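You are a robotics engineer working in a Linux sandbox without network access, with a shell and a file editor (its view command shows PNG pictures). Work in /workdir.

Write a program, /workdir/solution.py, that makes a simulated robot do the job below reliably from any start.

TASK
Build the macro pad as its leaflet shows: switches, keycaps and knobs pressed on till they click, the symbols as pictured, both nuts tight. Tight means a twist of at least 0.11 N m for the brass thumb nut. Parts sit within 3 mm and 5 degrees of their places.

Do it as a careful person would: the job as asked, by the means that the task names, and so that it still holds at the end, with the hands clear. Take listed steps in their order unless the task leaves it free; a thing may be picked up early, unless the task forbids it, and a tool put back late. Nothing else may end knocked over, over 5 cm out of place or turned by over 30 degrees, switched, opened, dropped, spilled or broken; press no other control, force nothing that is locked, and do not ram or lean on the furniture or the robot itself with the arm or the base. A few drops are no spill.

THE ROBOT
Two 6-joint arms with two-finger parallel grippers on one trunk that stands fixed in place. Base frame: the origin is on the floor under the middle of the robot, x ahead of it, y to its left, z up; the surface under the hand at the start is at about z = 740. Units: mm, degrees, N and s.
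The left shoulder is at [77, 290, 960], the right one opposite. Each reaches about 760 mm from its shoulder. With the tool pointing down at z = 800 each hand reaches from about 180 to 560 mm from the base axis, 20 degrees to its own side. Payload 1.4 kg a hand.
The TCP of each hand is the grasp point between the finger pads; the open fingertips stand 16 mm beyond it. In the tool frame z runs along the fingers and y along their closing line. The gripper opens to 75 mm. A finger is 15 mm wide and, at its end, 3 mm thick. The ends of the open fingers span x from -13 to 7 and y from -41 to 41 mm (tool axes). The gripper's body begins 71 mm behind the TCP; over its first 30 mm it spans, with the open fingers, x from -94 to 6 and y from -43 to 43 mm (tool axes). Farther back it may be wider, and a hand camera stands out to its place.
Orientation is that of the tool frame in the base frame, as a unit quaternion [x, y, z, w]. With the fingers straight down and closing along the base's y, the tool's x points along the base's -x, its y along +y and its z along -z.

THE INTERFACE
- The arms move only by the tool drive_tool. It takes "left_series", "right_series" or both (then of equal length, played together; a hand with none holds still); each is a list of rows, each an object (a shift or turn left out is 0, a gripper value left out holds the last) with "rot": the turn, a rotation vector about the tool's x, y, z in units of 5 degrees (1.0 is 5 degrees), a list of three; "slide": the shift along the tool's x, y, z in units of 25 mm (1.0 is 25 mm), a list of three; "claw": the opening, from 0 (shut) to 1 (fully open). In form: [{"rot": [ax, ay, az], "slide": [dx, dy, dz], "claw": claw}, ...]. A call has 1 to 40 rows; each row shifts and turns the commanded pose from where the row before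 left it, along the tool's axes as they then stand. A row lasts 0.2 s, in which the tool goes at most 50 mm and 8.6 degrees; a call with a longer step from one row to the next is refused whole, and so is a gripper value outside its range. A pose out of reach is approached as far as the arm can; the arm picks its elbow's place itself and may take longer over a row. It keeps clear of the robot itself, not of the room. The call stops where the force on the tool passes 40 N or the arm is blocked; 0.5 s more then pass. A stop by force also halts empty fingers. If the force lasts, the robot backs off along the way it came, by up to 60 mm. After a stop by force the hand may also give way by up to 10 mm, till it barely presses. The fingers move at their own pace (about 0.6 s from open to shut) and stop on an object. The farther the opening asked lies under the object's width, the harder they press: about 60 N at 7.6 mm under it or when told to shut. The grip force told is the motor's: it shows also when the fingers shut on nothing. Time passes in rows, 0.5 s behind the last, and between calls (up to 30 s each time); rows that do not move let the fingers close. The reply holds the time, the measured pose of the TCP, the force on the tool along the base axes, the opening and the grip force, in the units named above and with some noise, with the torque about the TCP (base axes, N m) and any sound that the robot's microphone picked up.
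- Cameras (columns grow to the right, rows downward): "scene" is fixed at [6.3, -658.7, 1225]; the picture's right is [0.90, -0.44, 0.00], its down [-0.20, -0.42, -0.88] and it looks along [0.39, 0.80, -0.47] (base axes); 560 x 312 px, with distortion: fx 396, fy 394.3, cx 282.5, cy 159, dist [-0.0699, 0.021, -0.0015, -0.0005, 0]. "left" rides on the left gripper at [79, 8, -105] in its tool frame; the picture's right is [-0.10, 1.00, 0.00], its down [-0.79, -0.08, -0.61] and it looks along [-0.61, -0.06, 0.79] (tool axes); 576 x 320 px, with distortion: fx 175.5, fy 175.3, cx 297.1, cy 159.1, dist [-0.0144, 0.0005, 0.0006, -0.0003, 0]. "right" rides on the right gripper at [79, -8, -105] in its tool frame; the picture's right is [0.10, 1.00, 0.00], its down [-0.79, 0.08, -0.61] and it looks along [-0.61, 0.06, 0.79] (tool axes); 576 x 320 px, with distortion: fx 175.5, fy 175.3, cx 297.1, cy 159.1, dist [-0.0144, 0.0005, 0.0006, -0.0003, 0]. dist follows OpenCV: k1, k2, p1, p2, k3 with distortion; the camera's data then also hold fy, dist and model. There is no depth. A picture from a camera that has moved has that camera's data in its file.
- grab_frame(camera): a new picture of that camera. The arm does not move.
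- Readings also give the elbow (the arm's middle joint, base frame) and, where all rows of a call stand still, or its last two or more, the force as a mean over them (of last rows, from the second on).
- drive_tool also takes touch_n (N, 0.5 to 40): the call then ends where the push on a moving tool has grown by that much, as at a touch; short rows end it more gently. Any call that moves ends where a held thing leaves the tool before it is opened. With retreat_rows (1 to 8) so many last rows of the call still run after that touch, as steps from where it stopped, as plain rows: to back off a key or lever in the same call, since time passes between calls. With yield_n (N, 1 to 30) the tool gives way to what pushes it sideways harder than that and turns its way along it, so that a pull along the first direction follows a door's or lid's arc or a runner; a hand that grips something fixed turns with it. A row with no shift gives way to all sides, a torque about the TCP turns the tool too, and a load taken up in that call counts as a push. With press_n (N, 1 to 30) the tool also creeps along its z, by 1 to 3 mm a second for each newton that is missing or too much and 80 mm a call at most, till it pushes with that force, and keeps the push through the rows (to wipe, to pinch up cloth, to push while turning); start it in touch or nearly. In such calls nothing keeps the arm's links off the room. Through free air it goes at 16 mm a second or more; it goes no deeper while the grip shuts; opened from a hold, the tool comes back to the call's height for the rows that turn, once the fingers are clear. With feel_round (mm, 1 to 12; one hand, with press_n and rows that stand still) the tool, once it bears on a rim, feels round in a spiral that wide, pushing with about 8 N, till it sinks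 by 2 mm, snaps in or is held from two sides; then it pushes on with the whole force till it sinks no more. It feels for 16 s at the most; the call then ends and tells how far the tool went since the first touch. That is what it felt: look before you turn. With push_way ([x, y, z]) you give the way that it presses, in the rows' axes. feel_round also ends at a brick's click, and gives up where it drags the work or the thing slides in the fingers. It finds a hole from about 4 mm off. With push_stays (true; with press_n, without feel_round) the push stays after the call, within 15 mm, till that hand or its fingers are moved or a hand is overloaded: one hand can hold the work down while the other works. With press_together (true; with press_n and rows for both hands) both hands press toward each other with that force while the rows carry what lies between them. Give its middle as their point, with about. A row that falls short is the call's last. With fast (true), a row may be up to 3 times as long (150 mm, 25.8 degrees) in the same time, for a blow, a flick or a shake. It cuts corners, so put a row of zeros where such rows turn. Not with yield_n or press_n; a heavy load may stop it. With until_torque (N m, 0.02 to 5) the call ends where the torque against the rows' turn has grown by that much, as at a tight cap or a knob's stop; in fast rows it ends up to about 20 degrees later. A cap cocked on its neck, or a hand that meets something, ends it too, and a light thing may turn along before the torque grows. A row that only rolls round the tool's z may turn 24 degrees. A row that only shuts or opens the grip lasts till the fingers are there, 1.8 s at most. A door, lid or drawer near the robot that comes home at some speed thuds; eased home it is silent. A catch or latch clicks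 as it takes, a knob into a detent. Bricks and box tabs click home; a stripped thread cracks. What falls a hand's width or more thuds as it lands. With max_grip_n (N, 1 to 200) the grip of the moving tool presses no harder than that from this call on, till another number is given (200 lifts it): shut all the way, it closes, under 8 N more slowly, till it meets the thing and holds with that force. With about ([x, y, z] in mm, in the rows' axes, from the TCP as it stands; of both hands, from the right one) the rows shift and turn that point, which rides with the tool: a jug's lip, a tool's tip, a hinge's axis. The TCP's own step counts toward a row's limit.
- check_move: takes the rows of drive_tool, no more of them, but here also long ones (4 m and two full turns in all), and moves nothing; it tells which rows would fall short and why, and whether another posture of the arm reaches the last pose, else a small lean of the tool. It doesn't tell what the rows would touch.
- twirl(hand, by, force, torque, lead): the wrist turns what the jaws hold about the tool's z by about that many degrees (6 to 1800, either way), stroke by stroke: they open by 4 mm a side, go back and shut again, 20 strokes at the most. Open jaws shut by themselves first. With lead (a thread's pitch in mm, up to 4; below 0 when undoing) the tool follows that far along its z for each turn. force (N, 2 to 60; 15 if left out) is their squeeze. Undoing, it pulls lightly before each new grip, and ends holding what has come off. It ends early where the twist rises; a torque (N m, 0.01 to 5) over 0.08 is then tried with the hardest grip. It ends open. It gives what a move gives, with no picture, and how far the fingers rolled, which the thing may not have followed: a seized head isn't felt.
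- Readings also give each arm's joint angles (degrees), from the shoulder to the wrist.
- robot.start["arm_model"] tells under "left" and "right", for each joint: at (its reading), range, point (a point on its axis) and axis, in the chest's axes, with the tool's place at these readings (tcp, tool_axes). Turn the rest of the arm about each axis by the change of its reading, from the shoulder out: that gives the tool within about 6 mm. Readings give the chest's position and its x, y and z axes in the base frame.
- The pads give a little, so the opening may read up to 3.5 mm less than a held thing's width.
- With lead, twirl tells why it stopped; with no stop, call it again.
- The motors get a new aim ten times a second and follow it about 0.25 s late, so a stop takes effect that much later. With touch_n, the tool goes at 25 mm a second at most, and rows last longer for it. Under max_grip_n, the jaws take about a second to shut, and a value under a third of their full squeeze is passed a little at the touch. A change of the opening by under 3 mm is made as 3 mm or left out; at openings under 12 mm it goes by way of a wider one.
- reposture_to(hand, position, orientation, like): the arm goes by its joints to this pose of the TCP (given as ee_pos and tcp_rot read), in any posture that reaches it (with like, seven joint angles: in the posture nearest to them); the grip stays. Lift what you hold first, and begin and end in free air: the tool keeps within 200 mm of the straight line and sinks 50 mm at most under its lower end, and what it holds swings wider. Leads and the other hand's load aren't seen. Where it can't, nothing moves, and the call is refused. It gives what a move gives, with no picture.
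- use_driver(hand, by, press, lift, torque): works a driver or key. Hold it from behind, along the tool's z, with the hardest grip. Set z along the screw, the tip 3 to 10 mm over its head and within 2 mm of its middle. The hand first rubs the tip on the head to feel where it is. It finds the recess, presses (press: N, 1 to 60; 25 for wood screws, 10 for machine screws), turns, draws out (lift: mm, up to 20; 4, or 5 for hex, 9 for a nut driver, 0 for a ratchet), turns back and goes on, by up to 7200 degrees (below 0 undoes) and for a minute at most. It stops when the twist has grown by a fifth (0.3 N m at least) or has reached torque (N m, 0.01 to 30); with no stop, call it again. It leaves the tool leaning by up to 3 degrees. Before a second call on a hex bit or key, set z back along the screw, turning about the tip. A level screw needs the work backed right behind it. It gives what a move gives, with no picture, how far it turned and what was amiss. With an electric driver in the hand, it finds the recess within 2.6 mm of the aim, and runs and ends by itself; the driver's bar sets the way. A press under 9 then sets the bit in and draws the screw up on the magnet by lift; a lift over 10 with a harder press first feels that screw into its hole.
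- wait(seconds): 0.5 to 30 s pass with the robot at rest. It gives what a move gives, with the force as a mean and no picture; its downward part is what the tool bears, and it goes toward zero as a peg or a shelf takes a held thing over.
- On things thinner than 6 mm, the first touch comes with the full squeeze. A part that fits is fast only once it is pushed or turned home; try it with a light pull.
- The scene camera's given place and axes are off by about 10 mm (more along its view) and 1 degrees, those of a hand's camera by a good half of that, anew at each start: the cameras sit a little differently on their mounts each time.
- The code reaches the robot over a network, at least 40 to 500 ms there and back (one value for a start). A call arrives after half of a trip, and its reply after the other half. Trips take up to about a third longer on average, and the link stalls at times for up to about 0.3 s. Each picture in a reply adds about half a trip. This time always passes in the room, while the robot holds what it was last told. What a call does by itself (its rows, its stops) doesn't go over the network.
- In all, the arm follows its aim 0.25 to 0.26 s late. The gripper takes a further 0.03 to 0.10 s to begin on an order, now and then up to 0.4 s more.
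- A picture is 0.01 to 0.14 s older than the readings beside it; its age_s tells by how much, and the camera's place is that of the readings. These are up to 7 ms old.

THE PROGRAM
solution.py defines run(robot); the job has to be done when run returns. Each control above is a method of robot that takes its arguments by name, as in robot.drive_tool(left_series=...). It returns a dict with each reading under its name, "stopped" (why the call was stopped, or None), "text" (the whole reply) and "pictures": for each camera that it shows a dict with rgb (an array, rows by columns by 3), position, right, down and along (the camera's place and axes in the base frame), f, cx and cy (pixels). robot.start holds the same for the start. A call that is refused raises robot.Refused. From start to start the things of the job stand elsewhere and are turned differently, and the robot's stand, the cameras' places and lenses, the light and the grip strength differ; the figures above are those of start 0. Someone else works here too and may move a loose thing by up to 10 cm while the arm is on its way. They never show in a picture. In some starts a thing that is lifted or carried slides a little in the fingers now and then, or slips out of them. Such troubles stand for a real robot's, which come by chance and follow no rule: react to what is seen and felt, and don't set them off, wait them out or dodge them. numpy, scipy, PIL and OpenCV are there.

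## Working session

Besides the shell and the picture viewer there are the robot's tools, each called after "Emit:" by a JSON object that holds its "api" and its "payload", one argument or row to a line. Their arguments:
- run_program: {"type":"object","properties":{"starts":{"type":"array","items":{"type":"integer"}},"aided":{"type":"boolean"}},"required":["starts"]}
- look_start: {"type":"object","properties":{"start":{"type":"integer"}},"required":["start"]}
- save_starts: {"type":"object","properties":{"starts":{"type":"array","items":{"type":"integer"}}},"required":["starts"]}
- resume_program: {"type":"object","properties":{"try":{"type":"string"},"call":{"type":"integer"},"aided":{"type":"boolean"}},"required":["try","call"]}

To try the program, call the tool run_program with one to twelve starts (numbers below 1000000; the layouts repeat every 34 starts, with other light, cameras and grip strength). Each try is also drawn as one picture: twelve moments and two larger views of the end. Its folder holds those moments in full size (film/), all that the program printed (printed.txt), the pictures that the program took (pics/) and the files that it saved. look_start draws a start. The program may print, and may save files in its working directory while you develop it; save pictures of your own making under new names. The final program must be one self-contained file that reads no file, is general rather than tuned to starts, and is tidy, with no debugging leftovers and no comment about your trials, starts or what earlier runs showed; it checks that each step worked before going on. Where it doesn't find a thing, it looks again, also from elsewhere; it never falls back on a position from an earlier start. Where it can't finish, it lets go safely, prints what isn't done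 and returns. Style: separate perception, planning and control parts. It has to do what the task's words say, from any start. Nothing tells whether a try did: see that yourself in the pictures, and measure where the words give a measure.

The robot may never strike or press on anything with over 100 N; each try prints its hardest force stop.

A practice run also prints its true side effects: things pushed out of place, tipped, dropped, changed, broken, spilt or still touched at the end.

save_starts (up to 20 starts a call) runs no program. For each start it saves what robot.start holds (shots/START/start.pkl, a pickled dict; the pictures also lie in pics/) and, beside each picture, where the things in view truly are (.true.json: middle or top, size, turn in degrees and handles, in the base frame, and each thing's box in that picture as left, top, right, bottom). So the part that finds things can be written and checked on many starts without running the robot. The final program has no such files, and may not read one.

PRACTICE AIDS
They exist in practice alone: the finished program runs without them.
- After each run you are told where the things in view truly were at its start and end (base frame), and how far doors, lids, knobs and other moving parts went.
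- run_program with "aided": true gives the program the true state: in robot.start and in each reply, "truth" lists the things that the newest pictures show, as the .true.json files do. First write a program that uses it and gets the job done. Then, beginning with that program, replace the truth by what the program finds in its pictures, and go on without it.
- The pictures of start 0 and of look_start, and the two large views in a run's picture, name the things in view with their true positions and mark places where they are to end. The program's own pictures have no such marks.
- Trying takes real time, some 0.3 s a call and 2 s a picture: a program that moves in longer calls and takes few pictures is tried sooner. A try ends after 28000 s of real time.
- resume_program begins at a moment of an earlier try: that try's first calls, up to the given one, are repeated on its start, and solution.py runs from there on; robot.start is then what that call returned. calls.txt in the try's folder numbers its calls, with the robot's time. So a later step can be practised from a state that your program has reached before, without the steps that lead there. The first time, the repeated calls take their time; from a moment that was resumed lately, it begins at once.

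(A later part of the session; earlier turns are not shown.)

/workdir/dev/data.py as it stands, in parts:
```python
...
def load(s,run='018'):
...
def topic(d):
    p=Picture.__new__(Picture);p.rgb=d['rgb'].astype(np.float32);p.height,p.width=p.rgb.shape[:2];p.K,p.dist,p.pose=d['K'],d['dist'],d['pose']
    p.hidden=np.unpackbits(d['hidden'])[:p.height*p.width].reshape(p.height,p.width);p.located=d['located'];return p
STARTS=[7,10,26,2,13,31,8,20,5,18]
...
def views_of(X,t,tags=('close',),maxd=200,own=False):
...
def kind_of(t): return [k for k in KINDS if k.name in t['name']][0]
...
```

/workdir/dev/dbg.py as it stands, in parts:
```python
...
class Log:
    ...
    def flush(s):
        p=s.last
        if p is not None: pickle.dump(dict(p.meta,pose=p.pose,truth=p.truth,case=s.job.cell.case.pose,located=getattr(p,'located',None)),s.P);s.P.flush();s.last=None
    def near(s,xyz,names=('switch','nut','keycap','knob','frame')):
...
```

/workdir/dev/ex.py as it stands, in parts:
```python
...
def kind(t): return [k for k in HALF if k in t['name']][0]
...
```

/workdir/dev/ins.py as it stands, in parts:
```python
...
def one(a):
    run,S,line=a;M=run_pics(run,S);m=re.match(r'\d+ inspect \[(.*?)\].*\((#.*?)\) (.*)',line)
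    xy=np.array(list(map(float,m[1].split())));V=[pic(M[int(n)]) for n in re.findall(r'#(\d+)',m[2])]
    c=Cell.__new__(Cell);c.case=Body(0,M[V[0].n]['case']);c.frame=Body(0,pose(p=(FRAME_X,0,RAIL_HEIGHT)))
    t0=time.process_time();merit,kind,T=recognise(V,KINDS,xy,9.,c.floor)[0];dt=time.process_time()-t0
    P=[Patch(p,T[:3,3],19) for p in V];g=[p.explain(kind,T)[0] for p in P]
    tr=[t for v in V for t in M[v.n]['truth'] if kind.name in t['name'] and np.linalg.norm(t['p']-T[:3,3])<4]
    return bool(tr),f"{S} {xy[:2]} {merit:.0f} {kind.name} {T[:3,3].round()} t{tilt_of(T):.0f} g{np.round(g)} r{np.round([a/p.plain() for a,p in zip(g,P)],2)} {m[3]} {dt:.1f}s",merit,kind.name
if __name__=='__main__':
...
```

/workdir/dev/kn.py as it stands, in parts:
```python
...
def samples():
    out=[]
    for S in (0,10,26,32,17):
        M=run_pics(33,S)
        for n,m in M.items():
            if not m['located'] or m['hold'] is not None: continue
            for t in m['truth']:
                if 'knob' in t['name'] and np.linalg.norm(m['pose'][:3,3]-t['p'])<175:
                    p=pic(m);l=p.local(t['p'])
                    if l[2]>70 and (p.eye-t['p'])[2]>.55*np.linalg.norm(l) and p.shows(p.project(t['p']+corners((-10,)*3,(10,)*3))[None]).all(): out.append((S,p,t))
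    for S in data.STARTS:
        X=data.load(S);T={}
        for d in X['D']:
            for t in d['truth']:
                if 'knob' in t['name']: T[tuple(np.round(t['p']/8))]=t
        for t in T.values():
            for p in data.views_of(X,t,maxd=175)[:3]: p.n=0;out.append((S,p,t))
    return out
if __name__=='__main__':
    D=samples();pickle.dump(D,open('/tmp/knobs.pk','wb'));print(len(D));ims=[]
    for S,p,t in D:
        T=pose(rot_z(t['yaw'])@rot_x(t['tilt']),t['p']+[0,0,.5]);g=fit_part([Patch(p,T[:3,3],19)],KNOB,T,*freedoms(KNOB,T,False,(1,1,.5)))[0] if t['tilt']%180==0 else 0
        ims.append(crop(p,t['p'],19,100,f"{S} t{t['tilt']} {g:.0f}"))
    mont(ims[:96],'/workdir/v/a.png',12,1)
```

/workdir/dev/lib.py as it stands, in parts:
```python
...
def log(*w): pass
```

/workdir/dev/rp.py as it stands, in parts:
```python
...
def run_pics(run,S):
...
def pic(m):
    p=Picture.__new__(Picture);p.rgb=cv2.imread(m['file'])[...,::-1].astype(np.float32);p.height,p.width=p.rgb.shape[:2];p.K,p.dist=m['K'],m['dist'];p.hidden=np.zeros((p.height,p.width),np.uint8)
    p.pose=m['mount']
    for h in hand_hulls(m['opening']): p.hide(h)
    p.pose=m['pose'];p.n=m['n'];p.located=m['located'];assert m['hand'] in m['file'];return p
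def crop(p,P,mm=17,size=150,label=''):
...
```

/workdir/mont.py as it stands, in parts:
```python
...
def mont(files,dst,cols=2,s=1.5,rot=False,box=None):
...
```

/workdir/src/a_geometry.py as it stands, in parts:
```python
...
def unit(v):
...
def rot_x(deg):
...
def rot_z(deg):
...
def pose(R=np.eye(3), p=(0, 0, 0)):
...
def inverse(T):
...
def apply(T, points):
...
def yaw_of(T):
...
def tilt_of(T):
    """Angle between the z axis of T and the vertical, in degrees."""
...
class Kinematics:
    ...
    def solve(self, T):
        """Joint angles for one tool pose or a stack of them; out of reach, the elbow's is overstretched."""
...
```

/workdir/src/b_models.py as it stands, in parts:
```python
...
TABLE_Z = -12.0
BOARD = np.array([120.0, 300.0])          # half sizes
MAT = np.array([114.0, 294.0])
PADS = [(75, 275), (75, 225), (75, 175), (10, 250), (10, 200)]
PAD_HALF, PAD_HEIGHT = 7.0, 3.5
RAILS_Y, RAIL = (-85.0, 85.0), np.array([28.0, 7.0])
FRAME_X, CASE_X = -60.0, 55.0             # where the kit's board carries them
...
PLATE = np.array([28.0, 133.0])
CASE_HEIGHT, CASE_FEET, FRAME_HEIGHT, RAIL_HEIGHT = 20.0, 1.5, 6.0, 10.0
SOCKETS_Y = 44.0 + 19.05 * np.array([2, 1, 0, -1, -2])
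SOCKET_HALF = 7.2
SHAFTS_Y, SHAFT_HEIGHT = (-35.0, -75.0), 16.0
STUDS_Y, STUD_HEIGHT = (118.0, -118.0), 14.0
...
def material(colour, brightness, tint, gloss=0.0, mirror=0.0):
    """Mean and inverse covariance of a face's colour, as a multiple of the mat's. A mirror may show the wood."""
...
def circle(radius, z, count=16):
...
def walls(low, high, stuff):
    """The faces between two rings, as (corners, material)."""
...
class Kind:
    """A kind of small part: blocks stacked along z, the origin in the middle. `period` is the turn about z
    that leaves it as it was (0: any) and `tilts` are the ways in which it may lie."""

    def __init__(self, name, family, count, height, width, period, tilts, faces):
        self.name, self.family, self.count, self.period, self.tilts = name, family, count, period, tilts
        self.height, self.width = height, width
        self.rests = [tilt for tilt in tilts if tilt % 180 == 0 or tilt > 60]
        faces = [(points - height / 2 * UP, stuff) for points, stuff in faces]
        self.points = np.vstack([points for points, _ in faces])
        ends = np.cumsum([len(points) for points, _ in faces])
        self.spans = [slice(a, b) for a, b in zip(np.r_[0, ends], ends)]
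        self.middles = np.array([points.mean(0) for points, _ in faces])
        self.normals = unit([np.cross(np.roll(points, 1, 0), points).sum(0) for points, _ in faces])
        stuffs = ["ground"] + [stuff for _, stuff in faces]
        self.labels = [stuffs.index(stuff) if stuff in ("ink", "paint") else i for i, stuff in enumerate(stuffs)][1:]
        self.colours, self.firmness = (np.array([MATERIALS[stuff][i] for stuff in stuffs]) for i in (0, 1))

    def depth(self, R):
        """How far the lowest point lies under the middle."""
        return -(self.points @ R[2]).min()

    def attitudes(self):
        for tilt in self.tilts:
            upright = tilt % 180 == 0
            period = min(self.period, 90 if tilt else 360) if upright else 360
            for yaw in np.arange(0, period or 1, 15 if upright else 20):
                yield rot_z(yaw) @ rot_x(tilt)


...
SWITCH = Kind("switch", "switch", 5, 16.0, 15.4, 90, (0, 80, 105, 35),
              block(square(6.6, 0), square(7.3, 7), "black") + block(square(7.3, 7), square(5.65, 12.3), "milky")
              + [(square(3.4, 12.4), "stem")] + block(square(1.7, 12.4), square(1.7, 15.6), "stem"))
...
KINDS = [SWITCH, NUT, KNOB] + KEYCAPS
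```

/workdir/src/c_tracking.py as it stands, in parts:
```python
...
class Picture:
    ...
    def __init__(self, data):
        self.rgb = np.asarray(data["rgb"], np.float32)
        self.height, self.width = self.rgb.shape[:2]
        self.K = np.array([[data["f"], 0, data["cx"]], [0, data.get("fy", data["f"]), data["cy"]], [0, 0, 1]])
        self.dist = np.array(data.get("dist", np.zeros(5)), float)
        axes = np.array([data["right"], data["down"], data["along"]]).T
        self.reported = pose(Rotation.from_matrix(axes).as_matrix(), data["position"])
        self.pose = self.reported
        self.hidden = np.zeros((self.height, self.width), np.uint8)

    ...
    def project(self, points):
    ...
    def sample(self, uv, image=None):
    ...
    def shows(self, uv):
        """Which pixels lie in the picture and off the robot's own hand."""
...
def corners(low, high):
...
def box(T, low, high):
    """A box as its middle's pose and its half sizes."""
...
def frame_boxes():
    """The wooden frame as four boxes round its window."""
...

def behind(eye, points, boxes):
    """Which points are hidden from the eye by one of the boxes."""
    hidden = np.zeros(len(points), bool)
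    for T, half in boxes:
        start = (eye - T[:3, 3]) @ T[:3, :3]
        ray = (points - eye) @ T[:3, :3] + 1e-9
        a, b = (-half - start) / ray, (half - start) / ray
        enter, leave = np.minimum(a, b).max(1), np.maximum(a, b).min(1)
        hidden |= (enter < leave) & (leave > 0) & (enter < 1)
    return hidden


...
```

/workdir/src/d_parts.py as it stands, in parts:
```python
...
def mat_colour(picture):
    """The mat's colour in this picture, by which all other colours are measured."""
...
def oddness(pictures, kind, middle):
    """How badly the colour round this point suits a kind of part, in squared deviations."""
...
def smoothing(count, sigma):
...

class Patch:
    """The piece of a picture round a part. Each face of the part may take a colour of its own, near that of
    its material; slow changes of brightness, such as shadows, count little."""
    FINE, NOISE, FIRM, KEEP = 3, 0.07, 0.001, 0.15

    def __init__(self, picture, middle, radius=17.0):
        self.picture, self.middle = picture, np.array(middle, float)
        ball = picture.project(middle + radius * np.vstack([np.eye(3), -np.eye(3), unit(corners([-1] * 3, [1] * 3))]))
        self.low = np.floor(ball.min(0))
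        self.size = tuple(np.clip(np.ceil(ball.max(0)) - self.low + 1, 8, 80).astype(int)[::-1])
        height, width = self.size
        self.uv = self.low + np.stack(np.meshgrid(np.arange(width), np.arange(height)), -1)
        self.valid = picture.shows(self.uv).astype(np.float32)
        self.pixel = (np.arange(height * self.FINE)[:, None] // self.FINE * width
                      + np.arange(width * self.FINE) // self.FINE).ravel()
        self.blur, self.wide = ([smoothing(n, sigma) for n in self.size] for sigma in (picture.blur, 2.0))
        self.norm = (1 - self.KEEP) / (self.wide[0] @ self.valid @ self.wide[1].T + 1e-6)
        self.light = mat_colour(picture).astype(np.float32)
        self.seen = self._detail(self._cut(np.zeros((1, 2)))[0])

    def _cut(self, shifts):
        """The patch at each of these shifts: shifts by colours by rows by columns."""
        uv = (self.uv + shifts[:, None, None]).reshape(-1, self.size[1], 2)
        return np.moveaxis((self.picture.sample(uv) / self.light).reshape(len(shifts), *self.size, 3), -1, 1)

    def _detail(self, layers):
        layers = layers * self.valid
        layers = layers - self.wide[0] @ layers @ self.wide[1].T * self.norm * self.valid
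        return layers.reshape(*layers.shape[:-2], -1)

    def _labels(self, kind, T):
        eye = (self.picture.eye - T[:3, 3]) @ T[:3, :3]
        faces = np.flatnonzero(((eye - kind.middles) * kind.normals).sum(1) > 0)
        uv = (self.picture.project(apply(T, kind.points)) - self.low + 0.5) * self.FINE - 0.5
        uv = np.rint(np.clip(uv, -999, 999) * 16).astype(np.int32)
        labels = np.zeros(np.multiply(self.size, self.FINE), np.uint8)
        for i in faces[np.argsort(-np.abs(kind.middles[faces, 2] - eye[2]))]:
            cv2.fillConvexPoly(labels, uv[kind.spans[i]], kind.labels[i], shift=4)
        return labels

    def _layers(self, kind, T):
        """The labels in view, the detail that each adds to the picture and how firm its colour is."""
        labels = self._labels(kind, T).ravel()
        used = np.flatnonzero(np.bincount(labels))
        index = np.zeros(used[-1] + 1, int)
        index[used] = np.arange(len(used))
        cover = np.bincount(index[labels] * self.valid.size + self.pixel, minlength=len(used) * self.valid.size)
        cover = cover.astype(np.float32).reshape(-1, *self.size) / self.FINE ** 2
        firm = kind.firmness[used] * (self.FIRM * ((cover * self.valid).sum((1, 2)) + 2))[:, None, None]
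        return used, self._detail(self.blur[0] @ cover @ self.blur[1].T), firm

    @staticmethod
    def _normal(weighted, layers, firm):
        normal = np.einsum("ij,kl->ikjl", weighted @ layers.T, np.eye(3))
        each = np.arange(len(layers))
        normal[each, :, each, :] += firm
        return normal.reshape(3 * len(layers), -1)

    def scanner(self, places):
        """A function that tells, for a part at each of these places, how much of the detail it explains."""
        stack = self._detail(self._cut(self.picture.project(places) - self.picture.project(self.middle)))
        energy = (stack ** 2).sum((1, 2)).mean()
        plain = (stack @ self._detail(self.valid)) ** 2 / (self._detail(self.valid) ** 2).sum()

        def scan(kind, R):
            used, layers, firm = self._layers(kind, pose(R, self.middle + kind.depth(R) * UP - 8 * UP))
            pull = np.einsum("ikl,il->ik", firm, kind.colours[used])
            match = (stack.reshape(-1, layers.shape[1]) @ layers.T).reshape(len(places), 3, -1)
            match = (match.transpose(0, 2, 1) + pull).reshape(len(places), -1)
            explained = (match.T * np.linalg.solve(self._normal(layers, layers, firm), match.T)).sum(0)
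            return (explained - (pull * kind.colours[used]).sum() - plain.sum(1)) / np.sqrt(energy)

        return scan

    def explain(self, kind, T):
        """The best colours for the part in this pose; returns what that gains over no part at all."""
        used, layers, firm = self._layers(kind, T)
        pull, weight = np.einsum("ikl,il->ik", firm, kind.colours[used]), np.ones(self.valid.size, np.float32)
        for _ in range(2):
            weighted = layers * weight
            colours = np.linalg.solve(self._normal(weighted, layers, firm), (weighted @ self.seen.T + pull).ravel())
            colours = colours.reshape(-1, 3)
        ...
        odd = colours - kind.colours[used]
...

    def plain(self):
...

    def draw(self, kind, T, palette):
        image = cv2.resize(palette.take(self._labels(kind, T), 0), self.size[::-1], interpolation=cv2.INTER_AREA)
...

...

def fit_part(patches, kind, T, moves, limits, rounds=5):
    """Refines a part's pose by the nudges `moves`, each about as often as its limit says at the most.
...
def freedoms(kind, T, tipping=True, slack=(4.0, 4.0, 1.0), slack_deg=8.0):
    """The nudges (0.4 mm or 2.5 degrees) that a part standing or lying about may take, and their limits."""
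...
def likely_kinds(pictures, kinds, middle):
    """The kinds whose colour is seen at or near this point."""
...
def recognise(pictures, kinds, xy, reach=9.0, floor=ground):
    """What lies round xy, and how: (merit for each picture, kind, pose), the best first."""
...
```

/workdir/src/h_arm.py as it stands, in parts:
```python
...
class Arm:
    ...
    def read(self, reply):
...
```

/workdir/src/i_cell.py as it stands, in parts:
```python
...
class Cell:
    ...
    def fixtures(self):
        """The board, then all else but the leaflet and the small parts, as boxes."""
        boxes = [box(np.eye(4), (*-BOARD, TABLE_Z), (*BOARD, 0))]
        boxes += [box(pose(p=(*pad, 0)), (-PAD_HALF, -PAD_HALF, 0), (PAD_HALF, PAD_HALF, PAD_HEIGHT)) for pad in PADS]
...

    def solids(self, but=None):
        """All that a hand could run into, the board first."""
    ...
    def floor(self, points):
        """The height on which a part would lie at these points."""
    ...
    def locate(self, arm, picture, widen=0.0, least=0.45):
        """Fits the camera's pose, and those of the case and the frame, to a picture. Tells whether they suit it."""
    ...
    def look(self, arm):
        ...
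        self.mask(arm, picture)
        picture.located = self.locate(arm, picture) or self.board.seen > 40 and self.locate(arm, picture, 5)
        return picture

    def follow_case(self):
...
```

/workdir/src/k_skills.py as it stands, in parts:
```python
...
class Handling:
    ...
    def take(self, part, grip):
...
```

```bash
cd /workdir; python - <<'E'
p='src/d_parts.py';s=open(p).read()
a=s.index('class Patch:');b=s.index('def fit_part(')
new='''class Patch:
    """The piece of a picture round a part. Each face of the part may take a colour of its own, near that of
    its material, and each face of the known things round it any; slow changes, such as shadows, count little."""
    FINE, NOISE, FIRM, KEEP = 3, 0.07, 0.001, 0.15

    def __init__(self, picture, middle, radius=17.0):
        self.picture, self.middle = picture, np.array(middle, float)
        ball = picture.project(middle + radius * np.vstack([np.eye(3), -np.eye(3), unit(corners([-1] * 3, [1] * 3))]))
        self.low = np.floor(ball.min(0))
        self.size = tuple(np.clip(np.ceil(ball.max(0)) - self.low + 1, 8, 80).astype(int)[::-1])
        height, width = self.size
        self.uv = self.low + np.stack(np.meshgrid(np.arange(width), np.arange(height)), -1)
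        self.valid = picture.shows(self.uv).astype(np.float32)
        self.pixel = (np.arange(height * self.FINE)[:, None] // self.FINE * width
                      + np.arange(width * self.FINE) // self.FINE).ravel()
        self.blur, self.wide = ([smoothing(n, sigma) for n in self.size] for sigma in (picture.blur, 2.0))
        self.norm = (1 - self.KEEP) / (self.wide[0] @ self.valid @ self.wide[1].T + 1e-6)
        self.light = mat_colour(picture).astype(np.float32)
        self.seen = self._detail(self._cut(np.zeros((1, 2)))[0])
        self.backdrop, self.screen = self._scenery()
        self.plain = self._paint(KINDS[0], self.backdrop)[0]

    def _cut(self, shifts):
        """The patch at each of these shifts: shifts by colours by rows by columns."""
        uv = (self.uv + shifts[:, None, None]).reshape(-1, self.size[1], 2)
        return np.moveaxis((self.picture.sample(uv) / self.light).reshape(len(shifts), *self.size, 3), -1, 1)

    def _detail(self, layers):
        layers = layers * self.valid
        layers = layers - self.wide[0] @ layers @ self.wide[1].T * self.norm * self.valid
        return layers.reshape(*layers.shape[:-2], -1)

    def _fine(self, points):
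        """Where these points fall on the fine grid, in sixteenths."""
        uv = (self.picture.project(points) - self.low + 0.5) * self.FINE - 0.5
        return np.rint(np.clip(uv, -999, 999) * 16).astype(np.int32)

    def _scenery(self):
        """Labels for the faces of the known things, and where those stand in front of the part."""
        labels, screen = np.zeros((2, *np.multiply(self.size, self.FINE)), np.uint8)
        label = Kind.LABELS
        for T, half in self.picture.scenery:
            middle, eye = apply(inverse(T), [self.middle, self.picture.eye])
            near = np.array([np.maximum(middle - 60, -half), np.minimum(middle + 60, half)])
            apart = np.abs(middle) > half
            in_front = apart.any() and (np.sign(middle) * eye < half)[apart].all()
            for axis in np.flatnonzero((np.abs(eye) > half) & (near[0] <= near[1]).all()):
                face, label = near.copy(), label - 1
                face[:, axis] = np.sign(eye[axis]) * half[axis]
                outline = cv2.convexHull(self._fine(apply(T, corners(*face))))
                cv2.fillConvexPoly(labels, outline, label, shift=4)
                if in_front:
                    cv2.fillConvexPoly(screen, outline, 255, shift=4)
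        return labels, screen

    def _labels(self, kind, T, alone=False):
        eye = (self.picture.eye - T[:3, 3]) @ T[:3, :3]
        faces = np.flatnonzero(((eye - kind.middles) * kind.normals).sum(1) > 0)
        uv = self._fine(apply(T, kind.points))
        labels = np.zeros_like(self.backdrop) if alone else self.backdrop.copy()
        for i in faces[np.argsort(-np.abs(kind.middles[faces, 2] - eye[2]))]:
            cv2.fillConvexPoly(labels, uv[kind.spans[i]], kind.labels[i], shift=4)
        return labels if alone else cv2.copyTo(self.backdrop, self.screen, labels)

    def _layers(self, kind, labels):
        """The labels in view, the detail that each adds to the picture and how firm its colour is."""
        labels = labels.ravel()
        used = np.flatnonzero(np.bincount(labels))
        index = np.zeros(used[-1] + 1, int)
        index[used] = np.arange(len(used))
        cover = np.bincount(index[labels] * self.valid.size + self.pixel, minlength=len(used) * self.valid.size)
        cover = cover.astype(np.float32).reshape(-1, *self.size) / self.FINE ** 2
        firm = kind.firmness[used] * (self.FIRM * ((cover * self.valid).sum((1, 2)) + 2))[:, None, None]
        return used, self._detail(self.blur[0] @ cover @ self.blur[1].T), firm

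    @staticmethod
    def _normal(weighted, layers, firm):
        normal = np.einsum("ij,kl->ikjl", weighted @ layers.T, np.eye(3))
        each = np.arange(len(layers))
        normal[each, :, each, :] += firm
        return normal.reshape(3 * len(layers), -1)

    def scanner(self, places):
        """A function that tells, for a part at each of these places, how much of the detail it explains."""
        stack = self._detail(self._cut(self.picture.project(places) - self.picture.project(self.middle)))
        energy = (stack ** 2).sum((1, 2)).mean()
        plain = (stack @ self._detail(self.valid)) ** 2 / ((self._detail(self.valid) ** 2).sum() + 1e-6)

        def scan(kind, R):
            T = pose(R, self.middle + (kind.depth(R) - 8) * UP)
            used, layers, firm = self._layers(kind, self._labels(kind, T, alone=True))
            pull = np.einsum("ikl,il->ik", firm, kind.colours[used])
            match = (stack.reshape(-1, layers.shape[1]) @ layers.T).reshape(len(places), 3, -1)
            match = (match.transpose(0, 2, 1) + pull).reshape(len(places), -1)
            explained = (match.T * np.linalg.solve(self._normal(layers, layers, firm), match.T)).sum(0)
            return (explained - (pull * kind.colours[used]).sum() - plain.sum(1)) / np.sqrt(energy + 1e-6)

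        return scan

    def _paint(self, kind, labels):
        """Finds the best colours for these labels, and what is then left unexplained."""
        used, layers, firm = self._layers(kind, labels)
        pull, weight = np.einsum("ikl,il->ik", firm, kind.colours[used]), np.ones(self.valid.size, np.float32)
        for _ in range(2):
            weighted = layers * weight
            colours = np.linalg.solve(self._normal(weighted, layers, firm), (weighted @ self.seen.T + pull).ravel())
            colours = colours.reshape(-1, 3)
            rest = self.seen - colours.T.astype(np.float32) @ layers
            weight = 1 / (1 + (rest ** 2).sum(0) / self.NOISE ** 2)
        odd = colours - kind.colours[used]
        palette = kind.colours.astype(np.float32)
        palette[used] = colours
        cost = np.einsum("ik,ikl,il", odd, firm, odd) / self.NOISE ** 2 - np.log(weight).sum()
        return cost, (palette, layers, rest, weight)

    def explain(self, kind, T):
        """What a part in this pose gains over no part at all."""
        cost, state = self._paint(kind, self._labels(kind, T))
        return self.plain - cost, state

'''
old=s[a:b];tail=old[old.index('    def draw(self'):]
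s=s[:a]+new+tail+s[b:]
open(p,'w').write(s)
p='src/b_models.py';s=open(p).read()
s=s.replace('''    that leaves it as it was (0: any) and `tilts` are the ways in which it may lie."""

''','''    that leaves it as it was (0: any) and `tilts` are the ways in which it may lie."""
    LABELS = 255                          # those that no face takes are left for what lies round the part

''')
s=s.replace('''        self.colours, self.firmness =''','''        stuffs += ["ground"] * (self.LABELS - len(stuffs))
        self.colours, self.firmness =''')
open(p,'w').write(s)
p='src/c_tracking.py';s=open(p).read()
s=s.replace('''        self.pose = self.reported
''','''        self.pose, self.scenery = self.reported, []
''')
s=s.replace('''def behind(eye''','''def slab(T, half, low, high):
    return box(T, (*np.negative(half), low), (*half, high))


def posts(case):
    """The studs and the shafts as boxes."""
    return [slab(case @ pose(p=(0, y, 0)), (radius, radius), 0, height)
            for ys, radius, height in ((STUDS_Y, 2.0, STUD_HEIGHT), (SHAFTS_Y, 3.0, SHAFT_HEIGHT)) for y in ys]


def board_boxes():
    boxes = [slab(np.eye(4), BOARD, TABLE_Z, 0)]
    boxes += [slab(pose(p=(*pad, 0)), (PAD_HALF, PAD_HALF), 0, PAD_HEIGHT) for pad in PADS]
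    return boxes + [slab(pose(p=(FRAME_X, y, 0)), RAIL, 0, RAIL_HEIGHT) for y in RAILS_Y]


def scenery(case, frame):
    """All the large things as boxes, in the order in which they are drawn; holes are flat ones."""
    boxes = board_boxes() + [slab(np.eye(4), MAT, 0, 0.01), slab(case, PLATE, CASE_FEET - CASE_HEIGHT, 0)] + posts(case)
    boxes += [slab(case @ pose(p=(0, y, 0)), (SOCKET_HALF, SOCKET_HALF), 0, 0.01) for y in SOCKETS_Y]
    boxes += [(frame @ T, half) for T, half in frame_boxes()]
    boxes += [slab(frame @ pose(p=(0, y, FRAME_HEIGHT)), (half, half), 0, 0.01)
              for ys, half in ((STUDS_Y, 2.7), (SHAFTS_Y, 5.5)) for y in ys]
    return sorted(boxes, key=lambda entry: round(entry[0][2, 3] + entry[1][2], 3))


def behind(eye''')
open(p,'w').write(s)
p='src/i_cell.py';s=open(p).read()
a=s.index('        boxes = [box(np.eye(4), (*-BOARD');b=s.index('    def solids(self, but')
s=s[:a]+'''        frame = slab(self.frame.pose, PLATE, -RAIL_HEIGHT, FRAME_HEIGHT)
        return board_boxes() + posts(self.case.pose) + self.case.solids()[:1] + [frame]

'''+s[b:]
s=s.replace('''self.locate(arm, picture, 5)
''','''self.locate(arm, picture, 5)
        picture.scenery = scenery(self.case.pose, self.frame.pose)
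''')
open(p,'w').write(s)
E
cd dev; sed -i "s/p.pose=m\['pose'\];p.n=/p.scenery=scenery(m['case'],m.get('frame',pose(p=(FRAME_X,0,RAIL_HEIGHT))));p.pose=m['pose'];p.n=/" rp.py; sed -i "s/p.located=d\['located'\];/p.located=d['located'];p.scenery=scenery(pose(p=(CASE_X,0,CASE_HEIGHT)),pose(p=(FRAME_X,0,RAIL_HEIGHT)));/" data.py; sed -i "s/case=s.job.cell.case.pose,/case=s.job.cell.case.pose,frame=s.job.cell.frame.pose,/" dbg.py; sed -i 's/p.plain()/p.plain/' ins.py
cat > q.py <<'E'
from rp import *
import data
M=run_pics(33,26);L=[l for l in open('/workdir/runs/033_start26/log.txt') if ' inspect ' in l]
import re;ims=[]
for l in L:
    if any(k in l for k in ('[132.5 -20','[-87.5 -52','[-69.3 78','[22.5 127','[52.2 126','[-97.5 127')):
        m=re.match(r'\d+ inspect \[(.*?)\].*\((#.*?)\) (.*)',l);xy=np.array(list(map(float,m[1].split())))
        for n in re.findall(r'#(\d+)',m[2]):
            p=pic(M[int(n)]);P=Patch(p,np.r_[xy[:2],xy[2] if len(xy)>2 else 24],19);c,st=P._paint(SWITCH,P.backdrop)
            f=lambda im:cv2.resize(np.clip(im*100,0,255).astype(np.uint8)[::-1,::-1,::-1],(130,130),interpolation=cv2.INTER_CUBIC)
            ims+=[f(np.moveaxis(P._cut(np.zeros((1,2)))[0],0,-1)),f(st[0].take(P.backdrop,0))]
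mont(ims,'/workdir/v/a.png',6,1)
E
python q.py
```

```text
(no output)
```

View /workdir/v/a.png

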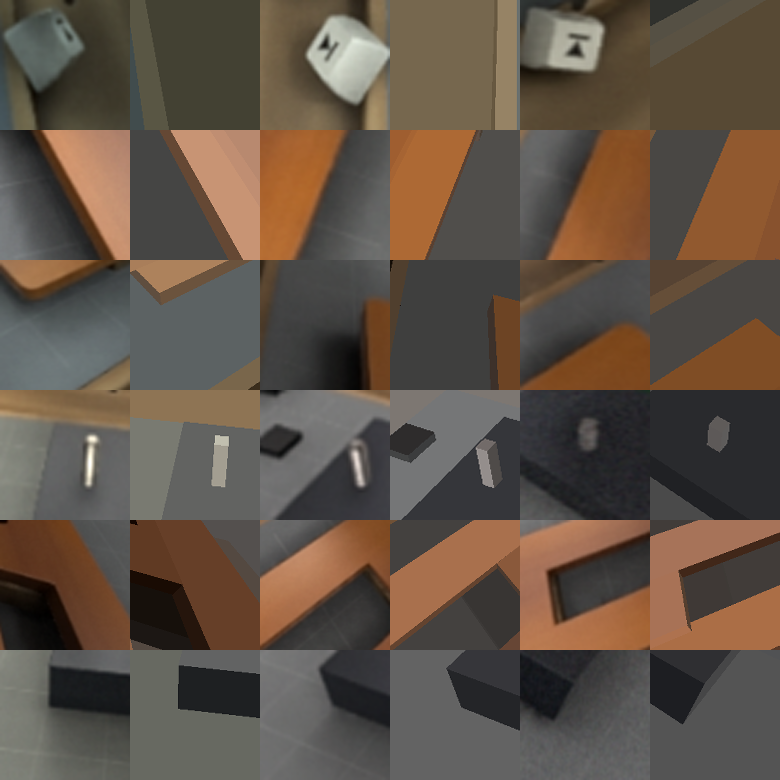

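```bash
cd /workdir/dev; time python ins.py 33 0 10 26 | cut -c1-150
```

```text
T 0 [-125.   -37.5] 463 knob [-133.  -38.   -4.] t0 g[492. 495. 422.] r[0.37 0.22 0.29] <knob [-133 -38 -4] y4 t0> 5.4s
T 0 [  45.  -282.5] 1171 knob [  49. -290.    8.] t0 g[2315.  355.  855.] r[0.58 0.16 0.56] <knob [49 -290 8] y-106 t0> 8.7s
F 0 [  20.  -297.5] -240 knob [  26. -294.   15.] t46 g[-24.  24. 143.] r[-0.02  0.02  0.1 ] <knob [49 -290 8] y-106 t0> 6.2s
T 0 [175.  -37.5] 435 nut [175. -37.  -5.] t0 g[537. 468. 368.] r[0.15 0.2  0.18] <nut [176 -37 -5] y82 t0> 3.7s
F 0 [-97.5 125. ] 172 knob [-98. 115.   9.] t0 g[-16.   4. 316.] r[-0.01  0.    0.16] <-> 7.0s
T 10 [  0.  -47.5] 754 knob [ -3. -49.   8.] t0 g[ 328.  125. 1912.] r[0.19 0.1  0.57] <knob [-4 -50 8] y-23 t0> 5.0s
T 10 [-157.5 -267.5] 1721 knob [-160. -266.   -3.] t0 g[3541. 1279.  348.] r[0.57 0.36 0.36] <knob [-161 -266 -4] y-105 t0> 10.5s
T 10 [-162.5 -107.5] 307 nut [-161. -107.   -5.] t0 g[437. 334. 152.] r[0.15 0.26 0.14] <nut [-162 -107 -5] y-118 t0> 3.1s
T 10 [-82.5 332.5] 273 nut [-83. 330.  -5.] t180 g[233. 388. 230.] r[0.15 0.28 0.11] <nut [-83 331 -5] y23 t180> 3.4s
T 10 [ -2.3 -50.9] 348 knob [ -4. -50.   8.] t0 g[482. 174. 395.] r[0.26 0.1  0.23] <knob [-4 -50 8] y-23 t0> 4.7s
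F 26 [132.5 -20. ] 748 knob [126. -20.  -4.] t0 g[ 298. 1605.  380.] r[0.17 0.37 0.15] <white [128 -21 2] y-54 t50> 7.1s
T 26 [-147.5  230. ] 325 nut [-149.  230.   -5.] t0 g[427. 366. 225.] r[0.28 0.22 0.2 ] <nut [-149 230 -5] y87 t0> 2.5s
T 26 [-142.5  112.5] 405 knob [-144.  109.   -4.] t0 g[265. 501. 490.] r[0.23 0.27 0.36] <knob [-144 109 -4] y43 t0> 5.7s
T 26 [-135.   -12.5] 189 nut [-133.  -12.   -3.] t92 g[335.  95. 188.] r[0.21 0.06 0.09] <nut [-134 -12 -4] y93 t90> 3.2s
T 26 [  27.5 -240. ] 1562 knob [  24. -247.    9.] t0 g[3854.  505.  345.] r[0.6  0.37 0.31] <knob [23 -247 8] y22 t0> 7.8s
F 26 [-92.5  97.5] 72 knob [-97. 100.  11.] t86 g[ 269.  280. -131.] r[ 0.15  0.13 -0.14] <-> 8.0s
F 26 [-69.   -2.2] -458 switch [-62.   5.  21.] t104 g[-369. -401. -495.] r[-0.26 -0.24 -0.66] <wooden top frame [-60 0 13] y-90 t0> 13.9s
F 26 [-67.1  17.7] -373 knob [-64.  27.  30.] t42 g[-930. -437. -457.] r[-0.6  -0.17 -0.57] <wooden top frame [-60 0 13] y-90 t0> 12.6s
F 26 [-68.6  18.1] -401 knob [-60.  21.  29.] t46 g[-589. -597. -470.] r[-0.35 -0.26 -0.48] <wooden top frame [-60 0 13] y-90 t0> 11.1s
F 26 [  -7.5 -305. ] 98 blue keycap [  -9. -314.   -2.] t52 g[141.  45. 303.] r[0.05 0.03 0.2 ] <blue [-8 -318 -3] y107 t104> 4.1s
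T 26 [  17.5 -257.5] 1247 knob [  23. -248.    9.] t0 g[ 319. 3179.  203.] r[0.28 0.49 0.15] <knob [23 -247 8] y22 t0> 9.2s
F 26 [-137.5   97.5] -134 switch [-136.  102.   -5.] t104 g[  -8. -119. -133.] r[-0.   -0.03 -0.06] <knob [-144 109 -4] y43 t0> 4.0s
F 26 [-145.  210.] -282 nut [-148.  220.   -4.] t92 g[  10. -144. -330.] r[ 0.01 -0.09 -0.09] <nut [-149 230 -5] y87 t0> 7.3s
T 26 [  32.5 -247.5] 1563 knob [  23. -246.    9.] t0 g[ 636.  210. 3860.] r[0.46 0.18 0.61] <knob [23 -247 8] y22 t0> 9.4s
77 44
real	4m14.278s
user	8m10.312s
sys	0m0.959s
```

```bash
cd /workdir/dev; cat > q.py <<'E'
from rp import *
import re
M=run_pics(33,26);L=[l for l in open('/workdir/runs/033_start26/log.txt') if ' inspect [132.5 -20' in l][0]
V=[pic(M[int(n)]) for n in re.findall(r'#(\d+)',L)];xy=np.array([132.5,-20])
print([k.name for k in likely_kinds(V,KINDS,np.r_[xy,-4])],[round(oddness(V,k,np.array([128,-21,2.]))) for k in KINDS])
for m,k,T in recognise(V,KINDS,xy): print(round(m),k.name,T[:3,3].round(),round(yaw_of(T)),round(tilt_of(T)),[round(Patch(p,T[:3,3],19).explain(k,T)[0]) for p in V])
for m,k,T in recognise(V,[KEYCAPS[0]],xy): print(round(m),k.name,T[:3,3].round(),round(yaw_of(T)),round(tilt_of(T)),[round(Patch(p,T[:3,3],19).explain(k,T)[0]) for p in V])
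k=KEYCAPS[0]
for yaw in range(0,360,90):
  for spin in range(0,360,90):
    T=pose(rot_z(yaw)@rot_x(50)@rot_z(spin),(128,-21,2))
    if T[0,2]<.5: continue
    g,T=fit_part([Patch(p,T[:3,3],19) for p in V],k,T,*freedoms(k,T,True,(4,4,3),20),8);print(yaw,spin,round(g/3),T[:3,3].round(),round(tilt_of(T)),T[:3,2])
E
python q.py
```

```text
['switch', 'knob', 'white keycap'] [5, 117, 8, 8, 58, 51, 56, 109]
748 knob [126. -20.  -4.] 0 0 [298, 1605, 380]
642 knob [124. -19.   1.] -142 43 [428, 1051, 611]
472 knob [124. -20.  -1.] 139 87 [293, 899, 482]
443 white keycap [125. -20.  -1.] -122 43 [137, 1133, 328]
384 knob [124. -20.  -1.] -41 87 [364, 536, 514]
176 switch [127. -19.  -4.] 46 0 [-14, 293, 331]
133 switch [128. -19.  -2.] 42 35 [-13, -88, 641]
88 white keycap [130. -20.  -6.] -45 0 [-203, 466, 128]
591 white keycap [126. -20.   1.] 44 36 [58, 1350, 424]
476 white keycap [125. -20.  -0.] -123 42 [170, 1114, 321]
398 white keycap [128. -22.  -4.] 61 103 [-100, 1135, 284]
108 white keycap [126. -21.  -6.] 46 180 [-175, 830, -202]
94 white keycap [130. -20.  -6.] -45 0 [-203, 466, 128]
90 0 530 [127. -21.   2.] 58 [ 0.84 -0.13  0.53]
90 90 576 [127. -20.   2.] 58 [ 0.84 -0.09  0.53]
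90 180 479 [127. -20.   1.] 57 [ 0.84 -0.02  0.54]
90 270 536 [127. -20.   2.] 54 [ 0.81 -0.02  0.58]
```

```bash
cd /workdir/dev; cat > rec3.py <<'E'
from data import *
def one(S):
    X=load(S);T={};out=[];rng=np.random.default_rng(S)
    for d in X['D']:
        for t in d['truth']:
            if any(k in t['name'] for k in sys.argv[1].split(',')): T.setdefault((t['name'],*np.round(t['p']/30)),t)
    for t in T.values():
        V=views_of(X,t,maxd=180,own=True)[:3]
        if len(V)<2: continue
        k=kind_of(t);R=recognise(V,KINDS,t['p'][:2]+rng.normal(0,2.5,2));own=[r for r in R if r[1] is k];oth=[r for r in R if r[1] is not k]
        m,_,P=own[0] if own else (0,0,np.eye(4));o=oth[0] if oth else (0,SWITCH)
        g=[round(Patch(p,P[:3,3],19).explain(k,P)[0]) for p in V]
        bad=o[0]>.55*m or abs(tilt_of(P)-t['tilt'])>15 or np.linalg.norm(P[:3,3]-t['p'])>2.5 or np.median(g)<200
        out.append(f"{S} {k.name} t{t['tilt']}>{tilt_of(P):.0f} d{np.linalg.norm(P[:3,3]-t['p']):.1f} {m:.0f} {g} vs {o[1].name} {o[0]:.0f}" if bad else None)
    return out
if __name__=='__main__':
    from multiprocessing import Pool
    R=sum(Pool(2).map(one,STARTS),[]);print(len(R));print('\n'.join(r for r in R if r))
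E
time python rec3.py knob,white,switch,nut
```

```text
89
7 white keycap t96>95 d1.1 702 [597, 672, 874] vs knob 459
10 nut t0>180 d2.1 143 [91, 77, 300] vs yellow keycap -239
10 nut t180>180 d0.8 182 [289, 92, 194] vs yellow keycap -156
26 white keycap t47>49 d2.9 674 [796, 124, 1105] vs knob 558
2 nut t0>0 d0.7 132 [140, 134, 114] vs yellow keycap -181
13 nut t0>0 d0.5 297 [713, 165, 50] vs switch 0
8 nut t0>0 d0.4 190 [351, 169, 83] vs switch 0
20 nut t0>0 d0.5 303 [726, 131, 86] vs switch 0
18 nut t0>0 d0.6 303 [657, 192, 91] vs switch 0
real	2m54.778s
user	4m55.980s
sys	0m0.997s
```

```bash
cd /workdir/dev; sed -e "s/'knob' in/'nut' in/g; s#/tmp/knobs.pk#/tmp/nuts.pk#; s/KNOB/NUT/g; s/,19,100,/,14,100,/; s/+\[0,0,.5\]//" kn.py > nu.py; python nu.py
```

```text
68
```

View /workdir/v/a.png

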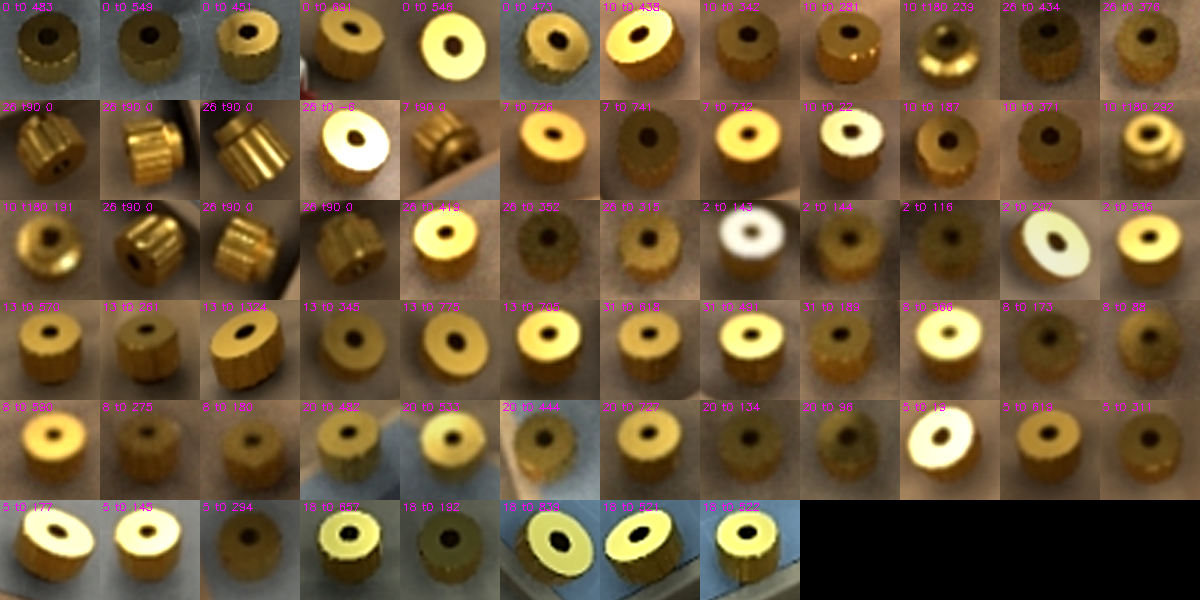

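```bash
cd /workdir/dev; cat > nu2.py <<'E'
from rp import *
D=pickle.load(open('/tmp/nuts.pk','rb'))
def make(r=8.45,rc=6,hc=4,rh=2.4,side=(1.1,.65,.2),sb=.6,sg=.1,top=(1.1,.65,.2),tb=.6,tg=.1,tt=.1,hole=(.25,.2,.15),hb=.5,ht=.12,c=0,n=16):
    MATERIALS['side']=material(side,sb,.1,sg);MATERIALS['top']=material(top,tb,tt,tg);MATERIALS['h2']=material(hole,hb,ht)
    F=walls(circle(rc,0,12),circle(rc,hc,12),'side')+[(circle(rc,0,12)[::-1],'top'),(circle(r,hc,n)[::-1],'top')]+walls(circle(r,hc,n),circle(r,14-c,n),'side')
    if c: F+=walls(circle(r,14-c,n),circle(r-c,14,n),'top')
    return Kind("nut","nut",2,14.,17.,0,(0,180,90,45),F+[(circle(r-c,14,n),'top'),(circle(rh,14.1,8),'h2'),(circle(rh,-.1,8)[::-1],'h2')])
U=[(Patch(p,t['p'],19),pose(rot_x(t['tilt']),t['p'])) for S,p,t in D if t['tilt']%180==0]
def gains(k,flip=0): return np.array([fit_part([P],k,T@pose(rot_x(flip)),*freedoms(k,T,False,(1+2*bool(flip),)*2+(.5,)),3)[0] for P,T in U])
def ev(kw):
    k=make(**kw);g=gains(k);f=gains(k,180);return f'{kw} log{np.log(np.maximum(g,20)).mean():.2f} {np.sort(g)[:5].round()} marg {np.sort(g-f)[:6].round()} {np.median(g-f):.0f}'
if __name__=='__main__':
    from multiprocessing import Pool
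    B=eval(sys.argv[1])
    for r in Pool(2).map(ev,[dict(B,**k) for k in eval(sys.argv[2])]): print(r.replace(str(B)[1:-1],''))
E
time python nu2.py "dict(tb=1.5,tg=.5)" "[{},dict(tg=1),dict(tb=2.5),dict(top=(1.3,.9,.3)),dict(side=(.7,.42,.12)),dict(side=(.7,.42,.12),sb=1),dict(r=8.2),dict(r=8.7),dict(rh=2.2),dict(rh=2.6),dict(hole=(.15,.1,.05),hb=1),dict(c=.6),dict(rc=5.5),dict(hc=3.5),dict(tt=.2),dict(rc=6.5)]"
```

```text
{} log6.28 [116. 128. 140. 155. 165.] marg [11. 17. 32. 35. 43. 55.] 290
{'tb': 1.5, 'tg': 1} log6.35 [118. 130. 142. 157. 167.] marg [14. 20. 32. 33. 43. 55.] 291
{'tb': 2.5, 'tg': 0.5} log6.29 [119. 132. 143. 158. 167.] marg [12. 18. 32. 36. 44. 56.] 290
{, 'top': (1.3, 0.9, 0.3)} log6.32 [118. 131. 145. 159. 170.] marg [14. 21. 34. 40. 45. 56.] 299
{, 'side': (0.7, 0.42, 0.12)} log6.30 [127. 137. 144. 164. 174.] marg [ 8. 21. 29. 40. 42. 52.] 333
{, 'side': (0.7, 0.42, 0.12), 'sb': 1} log6.30 [129. 138. 144. 163. 174.] marg [ 7. 20. 29. 34. 41. 52.] 312
{, 'r': 8.2} log6.27 [114. 127. 141. 154. 165.] marg [ 9. 11. 14. 27. 39. 52.] 291
{, 'r': 8.7} log6.23 [113. 125. 135. 159. 165.] marg [17. 22. 28. 36. 41. 43.] 254
{, 'rh': 2.2} log6.26 [117. 122. 136. 155. 162.] marg [10. 19. 30. 34. 41. 51.] 282
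{, 'rh': 2.6} log6.27 [114. 131. 138. 157. 166.] marg [18. 20. 33. 40. 46. 52.] 287
{, 'hole': (0.15, 0.1, 0.05), 'hb': 1} log6.29 [117. 131. 140. 157. 167.] marg [13. 17. 30. 39. 43. 55.] 289
{, 'c': 0.6} log6.29 [127. 149. 159. 173. 177.] marg [-13.  26.  29.  41.  41.  56.] 275
{, 'rc': 5.5} log6.27 [116. 128. 140. 155. 165.] marg [13. 24. 33. 40. 42. 55.] 264
{, 'hc': 3.5} log6.28 [115. 128. 139. 158. 165.] marg [12. 14. 29. 31. 41. 48.] 264
{, 'tt': 0.2} log6.30 [117. 130. 143. 157. 167.] marg [13. 18. 32. 37. 44. 55.] 294
{, 'rc': 6.5} log6.29 [116. 128. 140. 155. 165.] marg [17. 20. 29. 38. 40. 49.] 266
real	0m47.974s
user	1m31.051s
sys	0m0.374s
```

```bash
cd /workdir; grep -v "inspect\|reach\|locate 1" runs/033_start32/log.txt | cut -c1-170 | sed -n 3,50p; cd dev; python rp.py 33 15 f 135-141
```

```text
116 FAILED finding the parts 
116 plan frame 0.00 right (90 0.00 0) 
132 reply stopped in row 6 (right hand): the held thing left the tool; the commanded pose is now the measured one 
133    frame 0.27 122 [-0.3 -1.2 -3.3][15.9 0.2 -0.3] 
133    frame 0.83 146 [-0.1 -0.1 -24.1][0.3 -0.0 -0.6] 
134 TROUBLE something has slipped out of the fingers 
142 plan frame 0.08 right (90 0.00 0) 
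150 reply stopped in row 7 (right hand): the held thing left the tool; the commanded pose is now the measured one 
151    frame 0.05 115 [0.5 -0.6 -1.6][8.9 -0.2 0.6] 
151    frame 0.69 149 [-1.4 -0.5 -30.4][1.5 0.1 -0.7] 
152 TROUBLE something has slipped out of the fingers 
159 plan frame 0.80 right (90 0.00 0) 
168    frame 0.82 144 [-0.2 0.9 0.0][-0.1 -0.0 -0.0] 
170    frame 0.78 144 [-0.2 0.9 0.1][-0.1 -0.2 -0.0] 
176    frame 0.80 144 [-0.2 1.0 0.1][-0.1 -0.4 -0.0] 
178    frame 0.84 144 [-0.2 0.9 0.1][-0.0 -0.3 -0.0] 
178 peck [0.00 0.00] [0.1 0.9 -5.4][-0.5 0.9 -5.8] 1.20 #178 <wooden top frame [55 -1 32] y-90 t0> case[55.1 0.0]-0.0
180    frame 0.84 144 [-0.2 0.9 0.2][-0.1 0.0 -0.0] 
180 deeper [-0.5 1.0 -10.3][-0.6 1.0 -10.4] 3.40 <wooden top frame [54 0 28] y-90 t0> case[55.1 0.0]-0.0
183 framed 0.92 [-0.22 -0.50] [54.7 -0.1 19.6]y-0t0 #183 <-> case[54.7 -0.3]-0.0
183 DONE the frame clock 363 real 217 cpu 13
261 FAILED nut 1 
```

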